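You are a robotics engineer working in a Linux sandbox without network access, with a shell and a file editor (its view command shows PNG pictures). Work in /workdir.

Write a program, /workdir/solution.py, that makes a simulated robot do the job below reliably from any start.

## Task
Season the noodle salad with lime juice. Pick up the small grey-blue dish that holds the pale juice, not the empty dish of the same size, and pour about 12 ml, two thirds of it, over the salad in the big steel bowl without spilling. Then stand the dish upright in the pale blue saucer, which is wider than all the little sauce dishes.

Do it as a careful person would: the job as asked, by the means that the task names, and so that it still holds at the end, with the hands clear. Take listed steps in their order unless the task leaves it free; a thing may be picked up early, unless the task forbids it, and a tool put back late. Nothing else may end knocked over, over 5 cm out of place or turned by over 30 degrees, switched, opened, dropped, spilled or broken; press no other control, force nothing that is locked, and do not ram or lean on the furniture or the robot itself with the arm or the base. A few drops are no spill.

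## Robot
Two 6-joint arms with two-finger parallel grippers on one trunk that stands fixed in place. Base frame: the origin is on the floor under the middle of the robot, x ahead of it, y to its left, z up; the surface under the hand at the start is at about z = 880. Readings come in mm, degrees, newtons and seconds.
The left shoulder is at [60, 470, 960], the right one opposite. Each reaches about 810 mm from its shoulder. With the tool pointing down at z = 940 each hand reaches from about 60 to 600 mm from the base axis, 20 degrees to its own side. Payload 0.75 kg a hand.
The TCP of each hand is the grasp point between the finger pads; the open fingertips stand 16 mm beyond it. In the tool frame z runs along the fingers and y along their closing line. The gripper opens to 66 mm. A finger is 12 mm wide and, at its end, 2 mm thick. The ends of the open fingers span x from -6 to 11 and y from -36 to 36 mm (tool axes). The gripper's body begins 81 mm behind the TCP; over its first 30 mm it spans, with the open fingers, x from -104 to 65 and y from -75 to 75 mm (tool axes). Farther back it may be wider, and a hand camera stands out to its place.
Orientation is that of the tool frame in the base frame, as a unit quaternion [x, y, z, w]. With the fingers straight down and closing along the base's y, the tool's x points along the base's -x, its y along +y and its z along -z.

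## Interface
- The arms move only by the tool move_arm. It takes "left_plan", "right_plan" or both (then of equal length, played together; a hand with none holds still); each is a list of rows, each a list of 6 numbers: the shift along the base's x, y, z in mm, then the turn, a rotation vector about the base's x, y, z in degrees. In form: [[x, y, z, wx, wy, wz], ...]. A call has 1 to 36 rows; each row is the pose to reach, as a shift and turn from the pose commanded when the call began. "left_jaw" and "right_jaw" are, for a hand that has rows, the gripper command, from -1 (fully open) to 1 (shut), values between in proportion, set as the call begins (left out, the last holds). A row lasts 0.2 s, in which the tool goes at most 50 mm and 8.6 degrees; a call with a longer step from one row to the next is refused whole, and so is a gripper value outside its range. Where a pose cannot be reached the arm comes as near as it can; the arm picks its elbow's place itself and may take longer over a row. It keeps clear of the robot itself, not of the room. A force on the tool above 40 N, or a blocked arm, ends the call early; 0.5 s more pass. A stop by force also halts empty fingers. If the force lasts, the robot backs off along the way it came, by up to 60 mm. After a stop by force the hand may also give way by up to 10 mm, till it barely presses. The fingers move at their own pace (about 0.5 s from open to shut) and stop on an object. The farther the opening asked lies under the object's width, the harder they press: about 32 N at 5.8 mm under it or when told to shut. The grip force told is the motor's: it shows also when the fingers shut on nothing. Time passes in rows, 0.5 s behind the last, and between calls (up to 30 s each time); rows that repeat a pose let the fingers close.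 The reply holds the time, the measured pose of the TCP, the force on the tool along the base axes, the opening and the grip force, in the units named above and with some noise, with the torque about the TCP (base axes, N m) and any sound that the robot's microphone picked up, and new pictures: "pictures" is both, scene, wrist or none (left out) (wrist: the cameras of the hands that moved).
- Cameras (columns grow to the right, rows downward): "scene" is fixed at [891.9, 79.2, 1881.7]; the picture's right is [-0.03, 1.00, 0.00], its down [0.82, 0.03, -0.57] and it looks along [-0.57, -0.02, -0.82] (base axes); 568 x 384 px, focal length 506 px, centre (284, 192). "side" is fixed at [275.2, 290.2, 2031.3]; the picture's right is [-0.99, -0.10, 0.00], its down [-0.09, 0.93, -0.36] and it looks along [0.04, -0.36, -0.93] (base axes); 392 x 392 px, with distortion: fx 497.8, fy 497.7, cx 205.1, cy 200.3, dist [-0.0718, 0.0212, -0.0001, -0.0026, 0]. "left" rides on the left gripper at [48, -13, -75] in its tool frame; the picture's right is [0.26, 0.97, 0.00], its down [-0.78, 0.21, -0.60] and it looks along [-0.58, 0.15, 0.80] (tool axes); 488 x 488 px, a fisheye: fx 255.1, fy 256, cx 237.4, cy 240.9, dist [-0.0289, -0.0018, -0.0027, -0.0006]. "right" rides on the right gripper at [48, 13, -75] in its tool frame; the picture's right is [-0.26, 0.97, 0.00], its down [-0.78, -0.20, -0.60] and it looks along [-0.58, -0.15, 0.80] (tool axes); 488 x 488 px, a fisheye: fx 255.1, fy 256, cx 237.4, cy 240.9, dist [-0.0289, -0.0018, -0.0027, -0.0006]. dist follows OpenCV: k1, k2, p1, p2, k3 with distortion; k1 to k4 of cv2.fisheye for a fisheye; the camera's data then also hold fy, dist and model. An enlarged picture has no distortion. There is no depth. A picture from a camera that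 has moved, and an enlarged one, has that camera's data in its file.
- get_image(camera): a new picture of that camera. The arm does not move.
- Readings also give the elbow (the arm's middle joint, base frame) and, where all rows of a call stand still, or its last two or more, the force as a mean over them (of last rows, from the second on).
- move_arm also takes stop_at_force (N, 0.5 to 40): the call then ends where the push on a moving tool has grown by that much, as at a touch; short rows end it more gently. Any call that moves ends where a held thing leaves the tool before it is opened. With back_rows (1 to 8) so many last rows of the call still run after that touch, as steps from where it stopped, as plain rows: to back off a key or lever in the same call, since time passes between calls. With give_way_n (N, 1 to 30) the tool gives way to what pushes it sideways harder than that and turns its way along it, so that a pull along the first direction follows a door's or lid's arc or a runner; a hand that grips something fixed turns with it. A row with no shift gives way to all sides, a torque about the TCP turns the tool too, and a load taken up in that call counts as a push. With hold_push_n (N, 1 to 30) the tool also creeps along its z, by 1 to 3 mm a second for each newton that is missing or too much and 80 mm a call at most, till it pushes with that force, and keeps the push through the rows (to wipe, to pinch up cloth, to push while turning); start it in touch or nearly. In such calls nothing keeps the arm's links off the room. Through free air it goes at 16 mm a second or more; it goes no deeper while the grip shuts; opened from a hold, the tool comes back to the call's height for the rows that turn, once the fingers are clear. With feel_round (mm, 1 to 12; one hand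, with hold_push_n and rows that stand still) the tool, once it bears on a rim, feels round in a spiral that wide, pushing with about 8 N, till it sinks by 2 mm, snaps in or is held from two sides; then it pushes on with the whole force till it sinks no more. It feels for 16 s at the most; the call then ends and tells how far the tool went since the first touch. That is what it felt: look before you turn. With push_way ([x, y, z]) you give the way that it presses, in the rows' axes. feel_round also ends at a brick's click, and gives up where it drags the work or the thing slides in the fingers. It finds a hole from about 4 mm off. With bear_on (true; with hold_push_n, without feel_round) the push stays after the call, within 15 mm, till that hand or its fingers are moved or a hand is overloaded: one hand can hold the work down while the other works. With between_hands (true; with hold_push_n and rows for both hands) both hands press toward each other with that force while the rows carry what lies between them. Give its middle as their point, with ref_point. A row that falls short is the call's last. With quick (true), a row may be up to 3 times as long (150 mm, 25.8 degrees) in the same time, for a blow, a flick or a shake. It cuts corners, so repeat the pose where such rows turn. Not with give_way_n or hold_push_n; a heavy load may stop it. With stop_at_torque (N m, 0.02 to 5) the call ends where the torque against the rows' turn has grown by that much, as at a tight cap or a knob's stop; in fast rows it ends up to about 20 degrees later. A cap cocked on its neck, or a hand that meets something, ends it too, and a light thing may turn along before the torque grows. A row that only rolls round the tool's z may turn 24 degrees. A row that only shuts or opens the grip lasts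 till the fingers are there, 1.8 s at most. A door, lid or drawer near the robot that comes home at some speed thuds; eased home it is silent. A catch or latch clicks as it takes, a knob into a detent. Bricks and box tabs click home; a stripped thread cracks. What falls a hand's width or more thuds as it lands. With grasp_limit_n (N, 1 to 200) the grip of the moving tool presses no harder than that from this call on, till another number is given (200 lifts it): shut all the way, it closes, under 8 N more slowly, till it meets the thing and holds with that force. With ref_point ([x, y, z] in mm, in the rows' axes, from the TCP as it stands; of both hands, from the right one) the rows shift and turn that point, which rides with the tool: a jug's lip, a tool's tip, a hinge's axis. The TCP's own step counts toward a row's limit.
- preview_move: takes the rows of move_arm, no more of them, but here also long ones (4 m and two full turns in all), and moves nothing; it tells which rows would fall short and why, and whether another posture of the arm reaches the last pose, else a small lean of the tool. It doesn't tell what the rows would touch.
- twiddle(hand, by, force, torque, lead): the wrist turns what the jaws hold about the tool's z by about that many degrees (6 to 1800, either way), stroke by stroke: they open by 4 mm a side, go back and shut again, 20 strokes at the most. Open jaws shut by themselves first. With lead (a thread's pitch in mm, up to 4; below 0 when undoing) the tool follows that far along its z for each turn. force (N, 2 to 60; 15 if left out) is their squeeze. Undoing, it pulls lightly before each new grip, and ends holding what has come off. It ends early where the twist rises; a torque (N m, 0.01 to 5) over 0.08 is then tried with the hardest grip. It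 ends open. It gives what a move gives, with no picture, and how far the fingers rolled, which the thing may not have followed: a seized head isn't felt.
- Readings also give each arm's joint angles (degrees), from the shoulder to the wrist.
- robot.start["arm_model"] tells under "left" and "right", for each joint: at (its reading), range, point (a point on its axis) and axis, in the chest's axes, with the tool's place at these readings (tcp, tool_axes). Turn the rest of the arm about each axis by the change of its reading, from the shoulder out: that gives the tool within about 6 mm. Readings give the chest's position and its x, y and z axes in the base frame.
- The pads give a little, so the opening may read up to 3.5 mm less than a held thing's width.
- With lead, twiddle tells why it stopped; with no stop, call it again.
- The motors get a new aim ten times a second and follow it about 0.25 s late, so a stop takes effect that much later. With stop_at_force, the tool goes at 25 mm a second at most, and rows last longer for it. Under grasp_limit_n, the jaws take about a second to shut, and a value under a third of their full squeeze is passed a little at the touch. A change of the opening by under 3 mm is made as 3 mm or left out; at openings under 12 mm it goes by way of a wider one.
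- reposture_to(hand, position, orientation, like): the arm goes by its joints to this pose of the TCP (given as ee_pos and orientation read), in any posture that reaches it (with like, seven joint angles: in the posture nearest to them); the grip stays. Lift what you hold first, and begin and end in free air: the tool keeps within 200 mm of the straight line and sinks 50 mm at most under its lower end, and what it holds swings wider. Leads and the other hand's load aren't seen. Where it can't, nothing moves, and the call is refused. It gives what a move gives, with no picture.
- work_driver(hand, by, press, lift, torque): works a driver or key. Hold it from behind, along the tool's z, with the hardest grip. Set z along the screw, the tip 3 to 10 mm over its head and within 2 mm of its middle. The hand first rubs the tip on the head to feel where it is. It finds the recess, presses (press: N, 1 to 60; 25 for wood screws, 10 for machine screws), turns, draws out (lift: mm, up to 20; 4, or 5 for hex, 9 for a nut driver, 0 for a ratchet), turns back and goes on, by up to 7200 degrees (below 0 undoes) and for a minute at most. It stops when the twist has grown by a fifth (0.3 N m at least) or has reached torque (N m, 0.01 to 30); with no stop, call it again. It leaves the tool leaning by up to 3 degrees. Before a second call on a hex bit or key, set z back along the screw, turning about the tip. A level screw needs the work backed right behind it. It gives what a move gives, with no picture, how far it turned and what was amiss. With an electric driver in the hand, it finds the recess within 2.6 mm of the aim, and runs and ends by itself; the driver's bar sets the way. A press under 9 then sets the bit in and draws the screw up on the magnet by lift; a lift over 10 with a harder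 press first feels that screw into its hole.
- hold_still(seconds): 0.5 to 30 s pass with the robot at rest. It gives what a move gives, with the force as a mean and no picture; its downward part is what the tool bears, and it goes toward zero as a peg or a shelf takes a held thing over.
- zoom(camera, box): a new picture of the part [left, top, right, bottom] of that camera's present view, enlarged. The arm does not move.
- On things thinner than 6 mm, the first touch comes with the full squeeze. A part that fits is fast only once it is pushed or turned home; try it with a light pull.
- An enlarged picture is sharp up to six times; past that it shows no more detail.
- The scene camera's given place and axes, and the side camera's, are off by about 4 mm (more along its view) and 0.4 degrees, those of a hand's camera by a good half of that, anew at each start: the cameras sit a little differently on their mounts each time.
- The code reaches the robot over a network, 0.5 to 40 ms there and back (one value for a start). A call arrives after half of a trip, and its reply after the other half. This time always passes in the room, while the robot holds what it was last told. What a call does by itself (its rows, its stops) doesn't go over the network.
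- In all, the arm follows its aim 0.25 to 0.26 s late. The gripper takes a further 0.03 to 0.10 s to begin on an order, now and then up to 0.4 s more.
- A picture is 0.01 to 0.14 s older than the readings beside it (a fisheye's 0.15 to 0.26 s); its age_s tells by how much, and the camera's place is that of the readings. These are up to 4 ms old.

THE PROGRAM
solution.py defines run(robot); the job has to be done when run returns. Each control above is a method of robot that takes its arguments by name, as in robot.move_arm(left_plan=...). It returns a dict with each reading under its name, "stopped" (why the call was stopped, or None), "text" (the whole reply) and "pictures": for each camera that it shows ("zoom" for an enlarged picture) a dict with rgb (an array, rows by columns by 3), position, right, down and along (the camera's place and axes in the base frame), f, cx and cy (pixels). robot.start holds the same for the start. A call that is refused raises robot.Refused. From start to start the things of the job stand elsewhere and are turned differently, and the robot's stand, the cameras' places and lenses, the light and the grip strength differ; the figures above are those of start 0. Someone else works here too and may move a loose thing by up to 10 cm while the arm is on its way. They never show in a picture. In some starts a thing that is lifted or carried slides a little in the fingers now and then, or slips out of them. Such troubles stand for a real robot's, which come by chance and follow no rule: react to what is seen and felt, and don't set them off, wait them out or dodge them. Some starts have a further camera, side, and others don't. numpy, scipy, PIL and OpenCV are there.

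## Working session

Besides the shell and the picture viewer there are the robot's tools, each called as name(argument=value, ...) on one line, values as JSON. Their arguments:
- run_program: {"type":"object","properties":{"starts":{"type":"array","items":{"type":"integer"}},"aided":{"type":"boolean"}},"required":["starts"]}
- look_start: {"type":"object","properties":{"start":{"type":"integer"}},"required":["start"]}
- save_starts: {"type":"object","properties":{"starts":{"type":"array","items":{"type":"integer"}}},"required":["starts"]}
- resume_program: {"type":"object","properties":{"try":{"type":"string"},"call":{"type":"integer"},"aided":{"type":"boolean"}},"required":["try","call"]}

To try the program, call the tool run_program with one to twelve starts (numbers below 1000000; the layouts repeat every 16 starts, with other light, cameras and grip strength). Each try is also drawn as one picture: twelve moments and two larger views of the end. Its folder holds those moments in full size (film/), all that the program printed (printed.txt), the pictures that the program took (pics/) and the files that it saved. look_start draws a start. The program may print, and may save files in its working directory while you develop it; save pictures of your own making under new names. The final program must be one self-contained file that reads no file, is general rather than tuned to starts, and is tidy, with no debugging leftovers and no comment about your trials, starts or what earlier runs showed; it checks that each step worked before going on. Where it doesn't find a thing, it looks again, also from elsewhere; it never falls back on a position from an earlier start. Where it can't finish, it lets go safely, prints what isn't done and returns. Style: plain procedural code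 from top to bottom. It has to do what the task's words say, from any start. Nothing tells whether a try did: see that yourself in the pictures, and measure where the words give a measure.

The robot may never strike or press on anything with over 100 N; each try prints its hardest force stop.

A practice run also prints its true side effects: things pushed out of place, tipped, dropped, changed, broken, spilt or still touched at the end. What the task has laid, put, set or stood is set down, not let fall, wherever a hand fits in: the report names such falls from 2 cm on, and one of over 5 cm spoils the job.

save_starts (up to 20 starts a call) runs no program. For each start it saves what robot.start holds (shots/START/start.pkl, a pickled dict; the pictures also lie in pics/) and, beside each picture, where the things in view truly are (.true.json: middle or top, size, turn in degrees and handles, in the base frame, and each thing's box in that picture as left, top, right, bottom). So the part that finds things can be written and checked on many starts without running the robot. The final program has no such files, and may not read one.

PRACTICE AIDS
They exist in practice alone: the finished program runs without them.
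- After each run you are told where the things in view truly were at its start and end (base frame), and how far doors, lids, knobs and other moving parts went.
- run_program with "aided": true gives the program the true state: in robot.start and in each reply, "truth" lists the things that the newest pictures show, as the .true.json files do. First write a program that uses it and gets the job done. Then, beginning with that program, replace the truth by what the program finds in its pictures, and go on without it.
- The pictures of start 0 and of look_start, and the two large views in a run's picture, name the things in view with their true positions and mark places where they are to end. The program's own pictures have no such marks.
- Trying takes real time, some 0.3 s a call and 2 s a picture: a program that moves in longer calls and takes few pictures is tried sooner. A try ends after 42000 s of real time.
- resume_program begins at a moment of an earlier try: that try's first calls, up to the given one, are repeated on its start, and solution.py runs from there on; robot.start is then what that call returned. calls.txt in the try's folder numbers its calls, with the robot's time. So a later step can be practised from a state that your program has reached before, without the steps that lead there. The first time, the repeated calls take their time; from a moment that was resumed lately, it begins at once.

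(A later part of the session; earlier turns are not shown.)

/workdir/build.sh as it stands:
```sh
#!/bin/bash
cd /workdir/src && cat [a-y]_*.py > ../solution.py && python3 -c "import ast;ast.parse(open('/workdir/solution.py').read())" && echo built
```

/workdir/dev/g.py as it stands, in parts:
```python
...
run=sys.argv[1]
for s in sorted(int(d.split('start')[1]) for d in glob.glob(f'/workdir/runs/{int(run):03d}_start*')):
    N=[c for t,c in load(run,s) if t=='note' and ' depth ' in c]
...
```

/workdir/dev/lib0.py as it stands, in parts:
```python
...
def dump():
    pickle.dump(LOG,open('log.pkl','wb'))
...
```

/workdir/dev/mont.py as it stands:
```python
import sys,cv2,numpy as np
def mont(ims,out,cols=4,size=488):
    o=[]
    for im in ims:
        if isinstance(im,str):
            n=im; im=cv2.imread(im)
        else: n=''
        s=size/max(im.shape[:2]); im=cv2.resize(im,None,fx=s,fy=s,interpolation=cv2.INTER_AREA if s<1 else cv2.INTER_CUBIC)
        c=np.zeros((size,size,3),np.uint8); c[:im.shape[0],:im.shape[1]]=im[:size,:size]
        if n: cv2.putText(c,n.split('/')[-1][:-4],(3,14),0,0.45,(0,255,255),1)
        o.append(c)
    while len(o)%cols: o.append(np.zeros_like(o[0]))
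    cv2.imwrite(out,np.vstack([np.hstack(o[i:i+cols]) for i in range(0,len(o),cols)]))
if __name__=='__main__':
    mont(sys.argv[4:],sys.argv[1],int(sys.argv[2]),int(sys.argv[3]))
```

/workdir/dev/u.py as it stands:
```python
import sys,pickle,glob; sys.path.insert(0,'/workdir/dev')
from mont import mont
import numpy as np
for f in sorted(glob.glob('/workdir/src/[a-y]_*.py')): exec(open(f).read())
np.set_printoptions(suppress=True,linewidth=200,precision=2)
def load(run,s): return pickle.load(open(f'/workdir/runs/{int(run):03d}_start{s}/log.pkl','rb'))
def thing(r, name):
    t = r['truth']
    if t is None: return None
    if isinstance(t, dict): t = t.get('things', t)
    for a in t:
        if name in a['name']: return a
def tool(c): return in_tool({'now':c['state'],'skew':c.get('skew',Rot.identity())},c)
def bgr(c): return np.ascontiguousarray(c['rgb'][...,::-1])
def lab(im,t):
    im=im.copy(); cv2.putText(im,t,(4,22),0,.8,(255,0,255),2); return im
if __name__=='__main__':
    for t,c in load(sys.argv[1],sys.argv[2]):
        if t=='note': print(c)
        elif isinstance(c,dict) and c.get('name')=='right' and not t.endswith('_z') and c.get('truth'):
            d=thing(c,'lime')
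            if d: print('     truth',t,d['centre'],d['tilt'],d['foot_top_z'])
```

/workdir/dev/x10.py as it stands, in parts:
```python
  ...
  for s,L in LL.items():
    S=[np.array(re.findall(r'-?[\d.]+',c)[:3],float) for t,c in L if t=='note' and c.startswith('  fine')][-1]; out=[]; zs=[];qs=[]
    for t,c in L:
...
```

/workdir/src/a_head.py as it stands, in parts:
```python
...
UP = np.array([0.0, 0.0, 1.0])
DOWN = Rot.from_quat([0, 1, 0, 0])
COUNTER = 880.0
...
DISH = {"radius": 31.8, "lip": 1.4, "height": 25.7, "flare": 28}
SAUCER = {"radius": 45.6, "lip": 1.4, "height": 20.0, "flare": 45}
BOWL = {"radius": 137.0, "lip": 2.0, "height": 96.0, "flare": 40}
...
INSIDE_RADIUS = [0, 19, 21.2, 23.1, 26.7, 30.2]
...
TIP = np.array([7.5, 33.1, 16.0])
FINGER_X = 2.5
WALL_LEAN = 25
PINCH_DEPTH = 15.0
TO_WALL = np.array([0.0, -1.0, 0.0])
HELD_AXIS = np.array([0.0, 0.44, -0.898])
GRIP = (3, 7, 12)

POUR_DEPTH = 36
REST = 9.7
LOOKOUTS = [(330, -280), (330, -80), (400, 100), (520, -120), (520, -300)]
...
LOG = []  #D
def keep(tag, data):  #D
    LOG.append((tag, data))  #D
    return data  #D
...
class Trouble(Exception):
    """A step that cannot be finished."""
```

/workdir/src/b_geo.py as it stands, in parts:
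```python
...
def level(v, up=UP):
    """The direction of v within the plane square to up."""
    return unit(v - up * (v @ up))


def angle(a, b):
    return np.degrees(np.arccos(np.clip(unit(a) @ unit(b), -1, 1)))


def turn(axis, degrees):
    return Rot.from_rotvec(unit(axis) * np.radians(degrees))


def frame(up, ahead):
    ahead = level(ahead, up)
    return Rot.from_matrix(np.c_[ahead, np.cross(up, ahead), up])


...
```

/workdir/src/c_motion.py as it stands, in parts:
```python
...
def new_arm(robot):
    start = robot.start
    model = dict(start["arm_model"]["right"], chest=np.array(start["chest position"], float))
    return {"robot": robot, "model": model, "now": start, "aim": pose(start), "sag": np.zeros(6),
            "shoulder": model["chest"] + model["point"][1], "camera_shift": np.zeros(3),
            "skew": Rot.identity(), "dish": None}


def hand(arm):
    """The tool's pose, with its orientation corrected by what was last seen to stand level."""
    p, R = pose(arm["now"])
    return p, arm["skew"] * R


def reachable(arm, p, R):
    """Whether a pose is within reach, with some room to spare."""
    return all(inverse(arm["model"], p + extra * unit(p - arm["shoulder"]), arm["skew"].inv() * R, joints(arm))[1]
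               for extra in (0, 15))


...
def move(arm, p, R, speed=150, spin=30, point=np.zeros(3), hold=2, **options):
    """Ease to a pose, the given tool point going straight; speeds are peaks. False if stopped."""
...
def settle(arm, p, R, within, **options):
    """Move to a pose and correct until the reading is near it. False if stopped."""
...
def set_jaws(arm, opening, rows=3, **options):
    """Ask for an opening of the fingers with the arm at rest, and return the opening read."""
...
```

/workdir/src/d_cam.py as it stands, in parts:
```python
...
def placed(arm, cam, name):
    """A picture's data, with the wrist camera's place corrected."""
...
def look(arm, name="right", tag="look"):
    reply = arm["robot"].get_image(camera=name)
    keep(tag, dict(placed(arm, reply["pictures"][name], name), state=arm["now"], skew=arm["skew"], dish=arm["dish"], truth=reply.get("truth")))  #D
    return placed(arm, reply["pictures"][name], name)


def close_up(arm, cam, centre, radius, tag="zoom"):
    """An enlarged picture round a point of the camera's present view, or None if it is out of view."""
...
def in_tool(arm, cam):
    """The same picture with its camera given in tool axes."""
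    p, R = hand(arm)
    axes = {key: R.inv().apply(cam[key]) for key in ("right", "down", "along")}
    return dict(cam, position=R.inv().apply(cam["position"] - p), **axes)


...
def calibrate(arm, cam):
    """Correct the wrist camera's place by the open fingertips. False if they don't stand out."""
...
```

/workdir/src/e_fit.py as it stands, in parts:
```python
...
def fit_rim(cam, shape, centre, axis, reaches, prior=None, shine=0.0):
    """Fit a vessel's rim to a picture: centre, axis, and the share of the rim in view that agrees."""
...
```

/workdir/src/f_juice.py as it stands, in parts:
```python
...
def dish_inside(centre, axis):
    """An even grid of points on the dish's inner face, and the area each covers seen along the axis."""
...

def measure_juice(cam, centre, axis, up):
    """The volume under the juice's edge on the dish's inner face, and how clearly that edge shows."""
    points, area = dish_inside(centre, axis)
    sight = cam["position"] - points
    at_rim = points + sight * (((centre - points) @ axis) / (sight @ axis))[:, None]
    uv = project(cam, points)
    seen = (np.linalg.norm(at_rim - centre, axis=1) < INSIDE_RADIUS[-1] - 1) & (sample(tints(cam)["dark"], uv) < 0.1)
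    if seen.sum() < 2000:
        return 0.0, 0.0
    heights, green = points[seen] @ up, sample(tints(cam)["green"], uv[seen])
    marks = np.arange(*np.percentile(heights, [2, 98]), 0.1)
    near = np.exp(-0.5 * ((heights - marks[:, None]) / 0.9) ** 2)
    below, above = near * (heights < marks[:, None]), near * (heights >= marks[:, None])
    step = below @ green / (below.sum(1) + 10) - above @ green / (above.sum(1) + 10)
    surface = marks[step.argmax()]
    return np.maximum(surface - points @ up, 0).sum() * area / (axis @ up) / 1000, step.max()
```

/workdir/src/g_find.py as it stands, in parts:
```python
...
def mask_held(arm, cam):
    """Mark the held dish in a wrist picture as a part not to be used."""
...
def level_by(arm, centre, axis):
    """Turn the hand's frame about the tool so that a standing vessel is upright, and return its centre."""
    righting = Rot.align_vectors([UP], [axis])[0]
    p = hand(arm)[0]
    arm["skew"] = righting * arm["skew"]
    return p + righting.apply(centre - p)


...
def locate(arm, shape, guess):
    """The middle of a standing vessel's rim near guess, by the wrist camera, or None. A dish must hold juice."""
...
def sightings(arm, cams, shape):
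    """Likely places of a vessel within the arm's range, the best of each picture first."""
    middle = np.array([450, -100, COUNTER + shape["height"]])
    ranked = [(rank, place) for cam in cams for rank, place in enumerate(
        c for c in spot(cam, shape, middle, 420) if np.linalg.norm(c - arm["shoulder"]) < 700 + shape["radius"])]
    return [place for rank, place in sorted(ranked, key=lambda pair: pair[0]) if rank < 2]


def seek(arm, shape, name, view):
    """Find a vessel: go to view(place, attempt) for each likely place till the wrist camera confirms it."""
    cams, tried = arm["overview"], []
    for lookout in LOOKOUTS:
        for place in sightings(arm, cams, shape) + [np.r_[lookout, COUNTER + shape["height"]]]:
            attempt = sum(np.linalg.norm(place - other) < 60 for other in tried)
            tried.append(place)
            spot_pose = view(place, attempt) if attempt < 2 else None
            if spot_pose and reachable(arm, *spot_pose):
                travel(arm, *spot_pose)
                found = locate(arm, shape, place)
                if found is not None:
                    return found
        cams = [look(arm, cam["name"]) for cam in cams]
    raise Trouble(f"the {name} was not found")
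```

```bash
cd /workdir && cp -r src src_old2 && python3 - <<'E'
import re
def sub(f,a,b):
    s=open(f).read(); assert a in s,(f,a); open(f,'w').write(s.replace(a,b))
sub('src/a_head.py','PINCH_DEPTH = 15.0','PINCH_DEPTH = 16.0')
sub('src/a_head.py','GRIP = (3, 7, 12)\n','GRIP = (3, 7, 15, 200)\nSAFE_DEPTH = 12.5\n')
sub('src/a_head.py','POUR_DEPTH = 36\n','POUR_DEPTH = 34\nMENISCUS = 2.0\n')
sub('src/a_head.py','''    """A step that cannot be finished."""
''','''    """A step that cannot be finished."""


class Setback(Trouble):
    """A step that failed, but can be tried again with a fresh grip."""
''')
sub('src/c_motion.py','"skew": Rot.identity(), "dish": None}','"skew": Rot.identity(), "dish": None, "home": None, "full": None, "poured": False}')
s=open('src/f_juice.py').read()
s=s.replace('''    return np.maximum(surface - points @ up, 0).sum() * area / (axis @ up) / 1000, step.max()
''','''    return volume_under(surface, centre, axis, up), step.max()


def tilt_for(volume):
    """The tilt at which the dish keeps this much juice."""
    tilts = np.arange(50, 14, -2)
    kept = [volume_under(MENISCUS - INSIDE_RADIUS[-1] * np.sin(np.radians(tilt)), np.zeros(3), turn([0, 1, 0], tilt).apply(UP), UP)
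            for tilt in tilts]
    return np.interp(volume, kept, tilts)
''').replace('''def measure_juice(''','''def volume_under(surface, centre, axis, up):
    points, area = dish_inside(centre, axis)
    return np.maximum(surface - points @ up, 0).sum() * area / (axis @ up) / 1000


def measure_juice(''').replace('''    points, area = dish_inside(centre, axis)
    sight''','''    points = dish_inside(centre, axis)[0]
    sight''')
open('src/f_juice.py','w').write(s)
sub('src/g_find.py','''def seek(arm, shape, name, view):
    """Find a vessel: go to view(place, attempt) for each likely place till the wrist camera confirms it."""
    cams, tried = arm["overview"], []
    for lookout in LOOKOUTS:
        for place in sightings(arm, cams, shape) + [np.r_[lookout, COUNTER + shape["height"]]]:''','''def seek(arm, shape, name, view):
    """Find a vessel: go to view(place, attempt) for each likely place till the wrist camera confirms it."""
    cams, tried = arm["overview"], []
    places = [arm["last seen"][name]] if name in arm["last seen"] else sightings(arm, cams, shape)[:1]
    for lookout in [None] + LOOKOUTS:
        if lookout:
            cams = [look(arm, cam["name"]) for cam in cams]
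            places = sightings(arm, cams, shape) + [np.r_[lookout, COUNTER + shape["height"]]]
        for place in places:''')
sub('src/g_find.py','''                if found is not None:
                    return found
        cams = [look(arm, cam["name"]) for cam in cams]
''','''                if found is not None:
                    arm["last seen"][name] = found
                    return found
''')
sub('src/c_motion.py','"full": None, "poured": False}','"full": None, "poured": False, "last seen": {}}')
E
cat > src/h_job.py <<'E'
# ---------------------------------------------------------------- holding the dish

def pinch_pose(centre, side, back=0.0):
    """The tool pose with the fingers astride the dish's wall on one side, drawn back along them."""
    lean = np.radians(WALL_LEAN)
    z, y = -np.cos(lean) * UP - np.sin(lean) * side, np.sin(lean) * UP - np.cos(lean) * side
    R = Rot.from_matrix(np.c_[np.cross(y, z), y, z])
    return centre + (DISH["radius"] - 0.4) * side + R.apply([-FINGER_X, 1.5, PINCH_DEPTH - TIP[2] - back]), R


def carry_pose(arm, centre, side):
    """The tool pose that holds the dish upright with its rim's middle at centre, pinched on that side."""
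    held, axis = arm["dish"]
    R = frame(UP, side) * frame(axis, TO_WALL).inv()
    return centre - R.apply(held), R


def held_centre(arm):
    p, R = hand(arm)
    return p + R.apply(arm["dish"][0])


def pinched_wall(centre, axis):
    """The point of the rim between the fingers, in tool axes."""
    return centre + DISH["radius"] * level(TO_WALL, axis)


def pinch_prior(centre, axis):
    """How far a place of the dish in the hand is from one that the shut fingers allow."""
    x, y, z = pinched_wall(centre, axis)
    return np.array([(x - FINGER_X) / 0.5, (y + 1.5) / 0.2, (z - 1.5) / 8, axis[0] / 0.015, (axis[1] - HELD_AXIS[1]) / 0.005])


def feel_hold(arm):
    """Notice by the fingers' opening if the dish has left them."""
    if arm["dish"] and (arm["now"]["right_grip_width"] < 1 or "left the tool" in str(arm["now"]["stopped"])):
        arm["dish"] = None
        raise Setback("the dish slipped out of the fingers")


def check_hold(arm, tag="held"):
    """Measure how the dish sits in the fingers; return the wrist picture, a close-up in tool axes, and the fit's share."""
    feel_hold(arm)
    cam = look(arm, tag=tag)
    near = in_tool(arm, close_up(arm, cam, held_centre(arm), 44, tag + "_z"))
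    centre, axis = arm["dish"]
    fits = [fit_rim(near, DISH, centre + [0, 0, slide], axis, (5, 3, 1.5, 0.8), pinch_prior, 0.4) for slide in (0, 6, 12)]
    centre, axis, share = max(fits, key=lambda fit: fit[2])
    keep("note", f"  {tag} C {centre.round(1)} n {axis.round(3)} q {share:.2f} depth {TIP[2] - pinched_wall(centre, axis)[2]:.1f} w {arm['now']['right_grip_width']}")  #D
    if share > 0.45:
        arm["dish"] = centre, axis
    return cam, near, share


def insist_on_hold(arm):
    """Ask for a fresh grip, while there are some to spare, if the dish has slid towards the fingertips."""
    check_hold(arm, "insist")
    if TIP[2] - pinched_wall(*arm["dish"])[2] < SAFE_DEPTH and arm["spare grips"] > 2:
        raise Setback("the dish slid in the fingers")


def travel(arm, p, R, **options):
    """A move through free air, gentle enough for the juice."""
    done = move(arm, p, R, **{"speed": 100 if arm["dish"] else 200, "spin": 22 if arm["dish"] else 35, **options})
    feel_hold(arm)
    if not done:
        raise Setback(f"the arm was stopped: {arm['now']['stopped']}")


def lower_dish(arm, centre, side):
    """Lower the dish its last few millimetres till its rim's middle is at centre."""
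    for gap in (6, 3, 0, -2):
        sag = arm["sag"]
        travel(arm, *carry_pose(arm, centre + gap * UP, side), speed=12)
        keep("note", f"  down {gap} at {(held_centre(arm) - centre).round(1)}")  #D
        if (held_centre(arm) - centre)[2] < 1.2:
            break
    arm["sag"] = sag


def let_go(arm):
    """Open the fingers a little and draw them straight out."""
    set_jaws(arm, 13, 6, grasp_limit_n=5)
    arm["dish"] = None
    p, R = hand(arm)
    move(arm, p + R.apply([0, 0, -25]), R, speed=25)
    move(arm, p + R.apply([0, 0, -80]), R, speed=80, right_jaw=1 - 22 / 33)


def rise(arm):
    """Go straight up till the hand, and the dish if it is held, are clear of everything on the counter."""
    if arm["dish"]:
        centre, side = held_centre(arm), level(hand(arm)[1].apply(level(TO_WALL, arm["dish"][1])))
        if centre[2] < COUNTER + 140:
            travel(arm, *carry_pose(arm, np.r_[centre[:2], COUNTER + 155], side), speed=50)
    else:
        p, R = hand(arm)
        if p[2] < COUNTER + 140:
            move(arm, np.r_[p[:2], COUNTER + 155], R, speed=80)


def free_hand(arm):
    """Stand the dish back where it was picked up if it is still held, and take the hand clear."""
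    if arm["dish"]:
        centre, side, skew = arm["home"]
        if np.linalg.norm((held_centre(arm) - centre)[:2]) > 30:
            rise(arm)
            arm["skew"] = skew
            travel(arm, *carry_pose(arm, centre + 125 * UP, side))
            check_hold(arm, "back")
        for gap in (35, 14):
            if held_centre(arm)[2] > centre[2] + gap:
                travel(arm, *carry_pose(arm, centre + gap * UP, side), speed=2 * gap)
                check_hold(arm, "back")
        lower_dish(arm, centre, side)
        let_go(arm)
    else:
        set_jaws(arm, 22, grasp_limit_n=5)
    rise(arm)


# ---------------------------------------------------------------- picking up

def find_bowl(arm):
    """Roughly where the bowl stands, by the fixed cameras or else from the wrist."""
    places = sightings(arm, arm["overview"], BOWL)
    return places[0] if places else seek(arm, BOWL, "salad bowl", lambda place, attempt: (place + 170 * UP, DOWN))


def calibrate_camera(arm, bowl):
    """Hold the open fingers over bare counter beside the bowl and calibrate the wrist camera by them."""
    for shift in ([20, -235], [-40, -250], [-30, -190], [60, -280]):
        travel(arm, np.r_[bowl[:2] + shift, COUNTER + 190], DOWN, right_jaw=-1)
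        if calibrate(arm, look(arm, tag="cal")):
            return


def pinch_side(arm, dish, bowl):
    """The side of the dish to pinch: away from the bowl, as nearly as the arm can."""
    sides = [turn(UP, swing).apply(level(dish - bowl)) for swing in (0, -30, 30, -60, 60)]
    return next((side for side in sides if all(reachable(arm, *pinch_pose(dish, side, back)) for back in (0, 150))), sides[0])


def reach_dish(arm, dish, side):
    """Bring the open fingers astride the wall, measuring on the way; return where the dish stands."""
    for back, leeway in ((70, 30), (28, 10)):
        travel(arm, *pinch_pose(dish, side, back), speed=80)
        seen = locate(arm, DISH, dish)
        if seen is None or np.linalg.norm(seen - dish) > leeway:
            raise Setback("the dish is no longer where it was seen")
        dish = seen
    settle(arm, *pinch_pose(dish, side, 18), 1.5, speed=25)
    travel(arm, *pinch_pose(dish, side), speed=15)
    near = close_up(arm, look(arm, tag="open"), dish, 44, "open_z")
    seen, _, share = fit_rim(near, DISH, dish, UP, (5, 3, 1.5, 0.8), lambda c, n: np.r_[n[:2] / 0.01, (c - dish) / 10])
    keep("note", f"  open {(seen - dish).round(1)} q {share:.2f} wall {pinched_wall(hand(arm)[1].inv().apply(seen - hand(arm)[0]), HELD_AXIS).round(1)}")  #D
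    if share < 0.5 or np.linalg.norm(seen - dish) > 5:
        travel(arm, *pinch_pose(dish, side, 30), speed=25)
        raise Setback("the fingers are not astride the dish's wall")
    return seen


def pick_up(arm, bowl):
    def view(place, attempt):
        return pinch_pose(place, turn(UP, -35 * attempt).apply(pinch_side(arm, place, bowl)), 150)

    set_jaws(arm, 22, 1)
    dish = seek(arm, DISH, "dish of lime juice", view)
    side = pinch_side(arm, dish, bowl)
    dish = reach_dish(arm, dish, side)
    arm["full"], arm["home"] = arm["full"] or arm["juice"], (dish, side, arm["skew"])
    for force in GRIP:
        set_jaws(arm, 0, 8 if force == GRIP[0] else 3, grasp_limit_n=force)
    arm["dish"] = np.array([FINGER_X, -1.5, TIP[2] - PINCH_DEPTH]) - DISH["radius"] * level(TO_WALL, HELD_AXIS), HELD_AXIS
    if check_hold(arm, "shut")[2] < 0.45 or arm["now"]["right_grip_width"] > 5:
        let_go(arm)
        raise Setback("the fingers did not shut on the dish's wall")
    for height, speed in ((15, 15), (125, 60)):
        travel(arm, *carry_pose(arm, dish + height * UP, side), speed=speed)
        insist_on_hold(arm)


# ---------------------------------------------------------------- pouring

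def pour_pose(arm, bowl, short, tilt, lift=0.0):
    """The tool pose that tips the dish low over the salad, short of the bowl's middle, and its lip in tool axes."""
    side = level(arm["shoulder"] - bowl)
    way = np.cross(UP, side)
    foot = DISH["height"] * np.cos(np.radians(tilt)) - 10 * np.sin(np.radians(tilt))
    lip = bowl + short * side - 10 * way + (foot - POUR_DEPTH + lift) * UP
    p, R = carry_pose(arm, lip - DISH["radius"] * way, side)
    tipping = turn(np.cross(UP, way), tilt)
    return lip + tipping.apply(p - lip), tipping * R, R.inv().apply(lip - p)


def shortfall(arm, bowl, stages):
    """How far short of the bowl's middle the dish must stay for the arm to reach these tilts and lifts."""
    return next((short for short in range(30, 200, 10)
                 if all(reachable(arm, *pour_pose(arm, bowl, short, *stage)[:2]) for stage in stages)), 200)


def over_bowl(arm, bowl, attempt=0):
    return pour_pose(arm, bowl, max(shortfall(arm, bowl, [(0, 70)]), 70) + 35 * attempt, 0, 70)[:2]


def tip_dish(arm, bowl, short, tilt, lift, spin, hold):
    """Move the dish about its lip; return the bowl's new place or None if unseen, the dish's tilt, and a close-up."""
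    p, R, lip = pour_pose(arm, bowl, short, tilt, lift)
    travel(arm, p, R, speed=40, spin=spin, point=lip, hold=hold)
    cam, near, _ = check_hold(arm, "tip")
    centre, axis, share = fit_rim(mask_held(arm, cam), BOWL, bowl, UP, (10, 6, 3, 2, 1.2) if lift else (6, 3, 2, 1.2))
    keep("note", f"  bowl {centre.round(1)} tilt {angle(axis, UP):.1f} q {share:.2f}")  #D
    seen = level_by(arm, centre, axis) if share > 0.3 and angle(axis, UP) < 4 and np.linalg.norm(centre - bowl) < 15 else None
    up = hand(arm)[1].inv().apply(UP)
    left, contrast = measure_juice(near, *arm["dish"], up)  #D
    keep("note", f"  POUR asked {tilt:.1f} tilt {angle(arm['dish'][1], up):.1f} left {left:.2f} c {contrast:.3f}")  #D
    return seen, angle(arm["dish"][1], up)


def juice_left(arm):
    """The juice in the upright dish, as the median of three looks."""
    volumes = []
    for _ in range(3):
        arm["now"] = arm["robot"].hold_still(seconds=1)
        volumes.append(measure_juice(check_hold(arm, "left")[1], *arm["dish"], hand(arm)[1].inv().apply(UP))[0])
    keep("note", f"  LEFT {np.round(volumes, 1)} of {arm['full']:.1f}")  #D
    return np.median(volumes)


def pour(arm):
    """Tip the dish in small steps to where it keeps a third, right it, measure, and add more if need be."""
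    for _ in range(3):
        bowl = seek(arm, BOWL, "salad bowl", lambda place, attempt: over_bowl(arm, place, attempt))
        insist_on_hold(arm)
        short = shortfall(arm, bowl, [(0, 30), (13, 0), (40, 0)])
        seen, tilt = tip_dish(arm, bowl, short, 0, 30, 6, 3)
        if seen is not None:
            break
        rise(arm)
    else:
        raise Trouble("the bowl's rim could not be made out for the pour")
    bowl, goal = seen, arm["full"] / 3
    top, steps = tilt_for(goal), [(12, 8), (18, 0)]
    for _ in range(3):
        steps += [(tilt, 0) for tilt in np.arange(top, steps[-1][0] + 1.5, -3)[::-1]]
        for tilt, lift in steps:
            seen, tilt = tip_dish(arm, bowl, short, tilt, lift, 6 if lift else 3, 3 if lift else 10)
            bowl = bowl if seen is None else seen
            if tilt > top - 1:
                break
        tip_dish(arm, bowl, short, 0, 20, 10, 3)
        left = juice_left(arm)
        if left < 1.2 * goal:
            break
        top, steps = min(tilt + tilt_for(goal) - tilt_for(left), top + 5), [(15, 8), (tilt - 4, 0)]
    else:
        print("Not done: the juice may be short of two thirds.")
    arm["poured"] = True
    travel(arm, *over_bowl(arm, bowl), speed=60)
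    check_hold(arm, "after")


# ---------------------------------------------------------------- standing the dish in the saucer

def refit_saucer(arm, saucer):
    """The saucer's place in a close-up from where the hand now is, or None."""
    near = close_up(arm, check_hold(arm, "down")[0] if arm["dish"] else look(arm, tag="free"), saucer, 62, "saucer_z")
    centre, _, share = fit_rim(mask_held(arm, near), SAUCER, saucer, UP, (5, 3, 1.5, 0.8),
                               lambda c, n: np.r_[n[:2] / 0.01, (c - saucer) / [10, 10, 2]])
    keep("note", f"  refit {(centre - saucer).round(1)} q {share:.2f}")  #D
    return centre if share > 0.5 and np.linalg.norm(centre - saucer) < 9 else None


def reach_saucer(arm):
    """Bring the dish just over the saucer, measuring on the way; return the saucer's place, or None if it is not there."""
    def over(place, height, aside):
        side = level(arm["shoulder"] - place)
        return carry_pose(arm, place + height * UP + aside * np.cross(UP, side), side)

    saucer = seek(arm, SAUCER, "saucer", lambda place, attempt: over(place, 135, 60 + 30 * attempt))
    check_hold(arm, "presaucer")
    travel(arm, *over(saucer, 65, 40), speed=70)
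    check_hold(arm, "presaucer")
    saucer = locate(arm, SAUCER, saucer)
    for gap in (28, 14):
        if saucer is not None:
            travel(arm, *over(saucer, REST + gap, 0), speed=1.2 * gap)
            saucer = refit_saucer(arm, saucer)
    return saucer


def stands_in(arm, saucer):
    """Whether the dish is seen upright in the saucer."""
    near = close_up(arm, look(arm, tag="free"), saucer, 62, "free_z")
    saucer, up, _ = fit_rim(near, SAUCER, saucer, UP, (8, 5, 3, 1.5, 0.8))
    centre, axis, share = fit_rim(near, DISH, saucer + REST * up, up, (5, 3, 1.5, 0.8), shine=0.4)
    keep("note", f"  END {(centre - saucer).round(1)} tilt {angle(axis, up):.1f} q {share:.2f} juice {np.round(measure_juice(near, centre, axis, up), 3).tolist()} of {arm['full']:.1f}")  #D
    return share > 0.45 and angle(axis, up) < 10 and np.linalg.norm(centre - saucer - REST * up) < 10


def stand_in_saucer(arm):
    for _ in range(3):
        saucer = reach_saucer(arm)
        if saucer is not None:
            break
        rise(arm)
    else:
        raise Trouble("the saucer could not be made out under the dish")
    side = level(arm["shoulder"] - saucer)
    lower_dish(arm, saucer + REST * UP - 1.5 * side, side)
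    let_go(arm)
    arm["last seen"]["dish of lime juice"] = saucer + REST * UP
    stands = stands_in(arm, saucer)
    rise(arm)
    if not (stands | stands_in(arm, saucer)):
        raise Setback("the dish is not seen upright in the saucer")


# ---------------------------------------------------------------- the job

def recover(arm):
    """Free the hand, whatever comes in between."""
    for _ in range(2):
        try:
            return free_hand(arm)
        except (Trouble, arm["robot"].Refused):
            continue


def job(robot, arm):
    pictures = robot.start["pictures"]
    arm["overview"] = [placed(arm, pictures[name], name) for name in ("scene", "side") if name in pictures]
    bowl = find_bowl(arm)
    calibrate_camera(arm, bowl)
    for arm["spare grips"] in range(GRIPS - 1, -1, -1):
        try:
            pick_up(arm, bowl)
            if not arm["poured"]:
                pour(arm)
            stand_in_saucer(arm)
            close_up(arm, arm["overview"][-1], bowl, 220, "end_bowl")  #D
            return
        except Setback as why:
            keep("note", f"  ! {why}")  #D
            if not arm["spare grips"]:
                raise
            recover(arm)


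def run(robot):
    keep("start", robot.start)  #D
    arm = new_arm(robot)
    try:
        job(robot, arm)
    except (Trouble, robot.Refused) as why:
        recover(arm)
        print(f"Not done: {'' if arm['poured'] else 'pouring the juice and '}standing the dish in the saucer, as {why}.")
    finally:  #D
        pickle.dump(LOG, open('log.pkl', 'wb'))  #D
E
sed -i 's/^SAFE_DEPTH = 12.5/SAFE_DEPTH = 12.5\nGRIPS = 9/' src/a_head.py
cat > dev/s.py <<'E'
from u import *
import re,os
def summary(run,s):
    L=load(run,s); notes=[c for t,c in L if t=='note']
    pr=open(f'/workdir/runs/{int(run):03d}_start{s}/printed.txt').read().strip()
    print(f'== {run}/{s}',pr[-200:])
    dep=[(n.split()[0][:2],re.search(r'depth (\S+)',n)[1],re.search(r' q (\S+)',n)[1]) for n in notes if ' depth ' in n]
    out=[];last=None
    for a,b,c in dep:
        if a!=last or abs(float(b)-lb)>1.8 or float(c)<.5: out.append(f'{a if a!=last else ""}{float(b):.0f}'+(f'(q{c})' if float(c)<.5 else '')); lb=float(b)
        last=a
    print('  depth',' '.join(out))
    tr=[thing(c,'lime')['tilt'] if thing(c,'lime') else '?' for t,c in L if t=='tip' and c.get('truth')]
    po=[re.findall(r'-?[\d.]+',n) for n in notes if 'POUR' in n]
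    bq=[float(re.search(r' q (\S+)',n)[1]) for n in notes if n.startswith('  bowl')]
    if po: print('  tilt',' '.join(f'{float(p[1]):.0f}{"/%s"%tr[i] if tr else ""}' for i,p in enumerate(po)),'| minq',min(bq),'| locs',sum(t=='loc' for t,c in L))
    print('  ',' | '.join(re.sub(r'\s+',' ',n.strip()) for n in notes if n.startswith(('  END','  !','  LEFT'))))
    if '-v' in sys.argv: print('  ',' | '.join(re.sub(r'\s+',' ',n.strip()) for n in notes if n.startswith(('  open','  refit','  down ','calib')) and 'depth' not in n))
if __name__=='__main__':
    run=sys.argv[1]
    for s in [a for a in sys.argv[2:] if a!='-v'] or sorted(int(d.split('start')[1]) for d in glob.glob(f'/workdir/runs/{int(run):03d}_start*')): summary(run,s)
E
./build.sh; cd dev && python3 -c "
from u import *
print(tilt_for(7),tilt_for(8.4),tilt_for(10.7))"
```

```text
built
36.862926257384665 34.01685665710558 30.266560562593828
```

run_program(starts=[2,5,8,11], aided=true)

```text
start 2: the program ran to its end; ended at 129 s after 106 calls; force stops 0; side effects: none; picture: runs/013_start2/film.png
truly, at the start (base frame, mm): grey-blue dish of lime juice middle [396.0, -143.0, 893.0], turned -139.0 degrees; big steel salad bowl middle [410.0, 70.0, 929.0], turned -90.0 degrees; saucer top [605.0, -219.0, 884.0], turned -90.0 degrees; slice of tomato middle [357.0, -8.0, 926.0], turned -90.0 degrees; strip of chilli middle [335.0, 24.0, 918.0], turned -78.0 degrees; slice of tomato middle [363.0, 18.0, 914.0], turned -92.0 degrees; pinch of chopped herbs middle [378.0, 7.0, 903.0], turned -90.0 degrees; slice of tomato middle [385.0, 29.0, 917.0], turned -91.0 degrees; pinch of chopped herbs middle [354.0, 26.0, 903.0], turned -90.0 degrees; strip of chilli middle [419.0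, -9.0, 909.0], turned -73.0 degrees; slice of tomato middle [335.0, 74.0, 921.0], turned -80.0 degrees; pinch of chopped herbs middle [333.0, 60.0, 917.0], turned -88.0 degrees; pinch of chopped herbs middle [416.0, 4.0, 903.0], turned -90.0 degrees; slice of tomato middle [344.0, 75.0, 916.0], turned -90.0 degrees; pinch of chopped herbs middle [395.0, 30.0, 903.0], turned -91.0 degrees; pinch of chopped herbs middle [374.0, 50.0, 903.0], turned -90.0 degrees
truly, at the end (base frame, mm): grey-blue dish of lime juice middle [605.0, -218.0, 898.0], turned 156.0 degrees; big steel salad bowl middle [410.0, 70.0, 929.0], turned -90.0 degrees; saucer top [604.0, -220.0, 884.0], turned -90.0 degrees; pale blue saucer middle [604.0, -220.0, 891.0], turned -90.0 degrees; strip of chilli middle [733.0, -218.0, 896.0], turned -88.0 degrees; half onion middle [684.0, -115.0, 895.0], turned -90.0 degrees; lilac dish of chilli strips middle [734.0, -228.0, 890.0], turned -90.0 degrees; strip of chilli middle [740.0, -221.0, 895.0], turned -89.0 degrees; strip of chilli middle [757.0, -233.0, 901.0], turned -90.0 degrees; strip of chilli middle [757.0, -237.0, 899.0], turned -91.0 degrees; half onion middle [676.0, -24.0, 895.0], turned -90.0 degrees; pinch of chopped herbs middle [456.0, 6.0, 912.0], turned -107.0 degrees; strip of chilli middle [421.0, -2.0, 911.0], turned -52.0 degrees; red cutting mat middle [680.0, -14.0, 881.0], turned -92.0 degrees; pinch of chopped herbs middle [420.0, 2.0, 904.0], turned -90.0 degrees; strip of chilli middle [444.0, 22.0, 900.0], turned -145.0 degrees

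start 5: the program ran to its end; ended at 126 s after 104 calls; force stops 0; side effects: none; picture: runs/013_start5/film.png
truly, at the start (base frame, mm): grey-blue dish of lime juice middle [335.0, -281.0, 893.0], turned -12.0 degrees; big steel salad bowl middle [360.0, 20.0, 929.0], turned -90.0 degrees; saucer top [555.0, -269.0, 884.0], turned -90.0 degrees; slice of tomato middle [307.0, -58.0, 926.0], turned -90.0 degrees; crumb of minced pork middle [372.0, -62.0, 914.0], turned -87.0 degrees; crumb of minced pork middle [361.0, -57.0, 911.0], turned -86.0 degrees; strip of chilli middle [369.0, -59.0, 909.0], turned -73.0 degrees; crumb of minced pork middle [352.0, -54.0, 910.0], turned -90.0 degrees; slice of tomato middle [313.0, -32.0, 914.0], turned -92.0 degrees; strip of chilli middle [285.0, -26.0, 918.0], turned -78.0 degrees; pinch of chopped herbs middle [328.0, -43.0, 903.0], turned -90.0 degrees; pinch of chopped herbs middle [366.0, -46.0, 903.0], turned -90.0 degrees; crumb of minced pork middle [382.0, -43.0, 911.0], turned -90.0 degrees; slice of tomato middle [335.0, -21.0, 917.0], turned -91.0 degrees; pale blue saucer middle [555.0, -269.0, 891.0], turned -90.0 degrees; pinch of chopped herbs middle [304.0, -24.0, 903.0], turned -90.0 degrees
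truly, at the end (base frame, mm): grey-blue dish of lime juice middle [557.0, -268.0, 898.0], turned -59.0 degrees; big steel salad bowl middle [360.0, 20.0, 929.0], turned -90.0 degrees; saucer top [555.0, -269.0, 884.0], turned -90.0 degrees; pale blue saucer middle [555.0, -269.0, 891.0], turned -90.0 degrees; half onion middle [634.0, -165.0, 895.0], turned -90.0 degrees; strip of chilli middle [683.0, -268.0, 896.0], turned -88.0 degrees; lilac dish of chilli strips middle [684.0, -277.0, 890.0], turned -90.0 degrees; strip of chilli middle [690.0, -270.0, 895.0], turned -89.0 degrees; strip of chilli middle [707.0, -283.0, 901.0], turned -90.0 degrees; strip of chilli middle [707.0, -287.0, 899.0], turned -91.0 degrees; pinch of chopped herbs middle [410.0, -46.0, 915.0], turned -147.0 degrees; crumb of minced pork middle [360.0, -64.0, 911.0], turned 148.0 degrees; half onion middle [626.0, -74.0, 895.0], turned -90.0 degrees; crumb of minced pork middle [377.0, -53.0, 910.0], turned -107.0 degrees; strip of chilli middle [381.0, -44.0, 912.0], turned -36.0 degrees; crumb of minced pork middle [348.0, -60.0, 910.0], turned -105.0 degrees

start 8: the program ran to its end; ended at 133 s after 106 calls; force stops 0; side effects: none; picture: runs/013_start8/film.png
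truly, at the start (base frame, mm): grey-blue dish of lime juice middle [394.0, -148.0, 893.0], turned 19.0 degrees; big steel salad bowl middle [360.0, 70.0, 929.0], turned -90.0 degrees; saucer top [555.0, -219.0, 884.0], turned -90.0 degrees; slice of tomato middle [307.0, -8.0, 926.0], turned -90.0 degrees; crumb of minced pork middle [372.0, -12.0, 914.0], turned -87.0 degrees; crumb of minced pork middle [361.0, -7.0, 911.0], turned -86.0 degrees; pale blue saucer middle [555.0, -219.0, 891.0], turned -90.0 degrees; strip of chilli middle [369.0, -9.0, 909.0], turned -73.0 degrees; crumb of minced pork middle [352.0, -4.0, 910.0], turned -90.0 degrees; slice of tomato middle [313.0, 18.0, 914.0], turned -92.0 degrees; pinch of chopped herbs middle [366.0, 4.0, 903.0], turned -90.0 degrees; pinch of chopped herbs middle [328.0, 7.0, 903.0], turned -90.0 degrees; strip of chilli middle [285.0, 24.0, 918.0], turned -78.0 degrees; slice of tomato middle [335.0, 29.0, 917.0], turned -91.0 degrees; pinch of chopped herbs middle [402.0, 12.0, 903.0], turned -90.0 degrees; pinch of chopped herbs middle [304.0, 26.0, 903.0], turned -90.0 degrees
truly, at the end (base frame, mm): grey-blue dish of lime juice middle [553.0, -220.0, 898.0], turned -54.0 degrees; big steel salad bowl middle [360.0, 70.0, 929.0], turned -90.0 degrees; saucer top [553.0, -220.0, 884.0], turned -90.0 degrees; pale blue saucer middle [553.0, -221.0, 891.0], turned -90.0 degrees; strip of chilli middle [683.0, -218.0, 896.0], turned -88.0 degrees; half onion middle [634.0, -115.0, 895.0], turned -90.0 degrees; lilac dish of chilli strips middle [684.0, -228.0, 890.0], turned -90.0 degrees; strip of chilli middle [690.0, -221.0, 895.0], turned -89.0 degrees; strip of chilli middle [707.0, -233.0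, 901.0], turned -90.0 degrees; strip of chilli middle [707.0, -237.0, 899.0], turned -91.0 degrees; crumb of minced pork middle [366.0, -14.0, 913.0], turned 7.0 degrees; half onion middle [626.0, -24.0, 895.0], turned -90.0 degrees; strip of chilli middle [369.0, -7.0, 913.0], turned 102.0 degrees; crumb of minced pork middle [354.0, -9.0, 911.0], turned -54.0 degrees; crumb of minced pork middle [365.0, -2.0, 911.0], turned -102.0 degrees; top drawer middle [439.0, -115.0, 764.0], slid to 0.0 (shut 0.0, open 475.0)
truly, parts that move: top drawer slides from 0 (shut) to 475 (open) mm: 0 at the start, 0 to 0 on the way, 0 at the end

start 11: the program ran to its end; ended at 181 s after 146 calls; force stops 0; side effects: none; picture: runs/013_start11/film.png
truly, at the start (base frame, mm): grey-blue dish of lime juice middle [482.0, -290.0, 893.0], turned 88.0 degrees; big steel salad bowl middle [410.0, 20.0, 929.0], turned -90.0 degrees; saucer top [605.0, -269.0, 884.0], turned -90.0 degrees; slice of tomato middle [357.0, -58.0, 926.0], turned -90.0 degrees; crumb of minced pork middle [422.0, -62.0, 914.0], turned -87.0 degrees; strip of chilli middle [419.0, -59.0, 909.0], turned -73.0 degrees; strip of chilli middle [335.0, -26.0, 918.0], turned -78.0 degrees; slice of tomato middle [363.0, -32.0, 914.0], turned -92.0 degrees; pinch of chopped herbs middle [378.0, -43.0, 903.0], turned -90.0 degrees; slice of tomato middle [385.0, -21.0, 917.0], turned -91.0 degrees; pinch of chopped herbs middle [416.0, -46.0, 903.0], turned -90.0 degrees; pinch of chopped herbs middle [354.0, -24.0, 903.0], turned -90.0 degrees; pinch of chopped herbs middle [395.0, -20.0, 903.0], turned -91.0 degrees; strip of chilli middle [420.0, -14.0, 913.0], turned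 -83.0 degrees; pinch of chopped herbs middle [452.0, -38.0, 903.0], turned -90.0 degrees; strip of chilli middle [441.0, -6.0, 922.0], turned -90.0 degrees
truly, at the end (base frame, mm): grey-blue dish of lime juice middle [609.0, -269.0, 898.0], turned 8.0 degrees; big steel salad bowl middle [410.0, 20.0, 929.0], turned -90.0 degrees; saucer top [606.0, -271.0, 884.0], turned -90.0 degrees; pale blue saucer middle [606.0, -271.0, 891.0], turned -90.0 degrees; half onion middle [684.0, -165.0, 895.0], turned -90.0 degrees; strip of chilli middle [733.0, -268.0, 896.0], turned -88.0 degrees; lilac dish of chilli strips middle [734.0, -278.0, 890.0], turned -90.0 degrees; strip of chilli middle [740.0, -271.0, 895.0], turned -89.0 degrees; strip of chilli middle [757.0, -283.0, 901.0], turned -90.0 degrees; strip of chilli middle [757.0, -287.0, 899.0], turned -91.0 degrees; pinch of chopped herbs middle [425.0, -58.0, 914.0], turned -143.0 degrees; half onion middle [676.0, -74.0, 895.0], turned -90.0 degrees; crumb of minced pork middle [403.0, -62.0, 910.0], turned 109.0 degrees; strip of chilli middle [392.0, -61.0, 911.0], turned -57.0 degrees; pinch of chopped herbs middle [455.0, -38.0, 903.0], turned -88.0 degrees; red cutting mat middle [680.0, -64.0, 881.0], turned -92.0 degrees
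```

```bash
cd /workdir/dev && python3 s.py 13 -v | cut -c1-420; python3 - <<'E'
from u import *
o=[]
for s in (2,5,8,11):
    L=load(13,s)
    tz=[c for t,c in L if t=='tip_z']; g=lambda k:[c for t,c in L if t==k][-1]
    for nm,c in (('last',tz[-2]),('left',g('left_z')),('end',g('free_z')),('bowl',g('end_bowl'))): o.append(lab(bgr(c),f'{s} {nm}'))
mont(o,'m.png',4,390)
E
```

```text
== 13/2 
  depth sh16 in15 ti16 le16 af15 pr14 do15
  tilt 1/1 12/12 19/18 21/21 25/25 28/28 31/31 34/34 37/37 2/2 | minq 0.43 | locs 6
   LEFT [6.7 6.8 6.7] of 21.1 | END [1.3 1.7 9.4] tilt 2.2 q 0.83 juice [3.376, 0.054] of 21.1 | END [1.3 1.7 9.1] tilt 1.9 q 0.80 juice [0.034, 0.093] of 21.1
   calibrate [-1.9 3.1 -1.1] 0.99 0.98 0.2 | open [-0.4 0.2 -0.8] q 0.93 wall [ 2.9 -3.6 1.6] | refit [-2.9 -0.5 0.3] q 0.98 | refit [ 1.1 0.1 -1.1] q 0.96 | down 6 at [-0.6 -1.2 4.8] | down 3 at [0.7 0.3 3.6] | down 0 at [0.1 0.9 1.1]
== 13/5 
  depth sh18 in18 ti15 le14 af15 pr13 do14
  tilt 1/1 14/15 18/19 23/23 25/26 28/29 30/31 34/35 37/38 2/5 | minq 0.33 | locs 6
   LEFT [4.9 0. 0.3] of 21.1 | END [2.3 1. 9.4] tilt 1.8 q 0.67 juice [0.123, 0.038] of 21.1 | END [2.2 1. 9.3] tilt 1.7 q 0.70 juice [2.395, 0.069] of 21.1
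   calibrate [-0.5 1.3 -0. ] 0.99 0.97 0.0 | open [-0.2 0.6 -0.1] q 0.91 wall [ 2. -0.9 -1.1] | refit [-0.1 4.2 1.1] q 0.96 | refit [ 0.4 0.3 -0.5] q 0.84 | down 6 at [-0.9 -0.2 5.2] | down 3 at [-0.7 -0.5 1.5] | down 0 at [0.9 1.1 0.3]
== 13/8 
  depth sh16 in15 ti14 le15 af15 pr15 do15
  tilt 1/0 12/12 17/19 22/23 24/25 28/28 31/31 33/34 37/38 0/1 | minq 0.39 | locs 6
   LEFT [6.3 6.2 6.3] of 21.3 | END [0.1 0.7 9.6] tilt 1.9 q 0.78 juice [3.494, 0.067] of 21.3 | END [0.2 0.7 9. ] tilt 2.2 q 0.82 juice [0.062, 0.075] of 21.3
   calibrate [-1.6 1.2 0.5] 0.99 0.98 -0.2 | open [ 0.3 0.2 -0.6] q 0.90 wall [ 3.5 -1.4 1.3] | refit [0.1 0.2 0.8] q 0.90 | refit [ 0.4 0.4 -1.1] q 0.71 | down 6 at [-1.2 -0.9 5.6] | down 3 at [0.7 0.6 3.2] | down 0 at [ 0.5 -0.4 0.3]
== 13/11 
  depth sh18 in17 8 ba9 sh19 in18 ti18 le17 af18 pr14 11 do11
  tilt 0/0 12/12 18/18 21/21 23/25 29/30 31/31 34/33 36/36 2/2 | minq 0.45 | locs 9
   ! the dish slid in the fingers | LEFT [1. 0.9 2.5] of 21.3 | END [2.8 1.6 9.6] tilt 1.7 q 0.74 juice [0.077, 0.083] of 21.3 | END [2.8 1.6 9.2] tilt 1.8 q 0.80 juice [0.359, 0.082] of 21.3
   calibrate [-2. 1.1 1.1] 0.97 0.99 0.0 | open [-0.3 0.3 0. ] q 1.00 wall [ 3.5 -2.1 -0. ] | down 6 at [-0.5 -1.7 4.8] | down 3 at [ 1.5 -0.9 3.1] | down 0 at [ 0.4 -0.2 -0.1] | open [-0. -0.1 -0.1] q 1.00 wall [ 1.7 -1.5 -1.7] | refit [ 0.6 -0.4 0.9] q 0.98 | refit [ 0.1 0.6 -0.6] q 0.98 | down 6 at [ 0.9 -2.5 4.2] | down 3 at [0.1 1.7 3.8] | down 0 at [0.3 0.6 3.4] | down -2 at [2. 0.7 3.3]
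```

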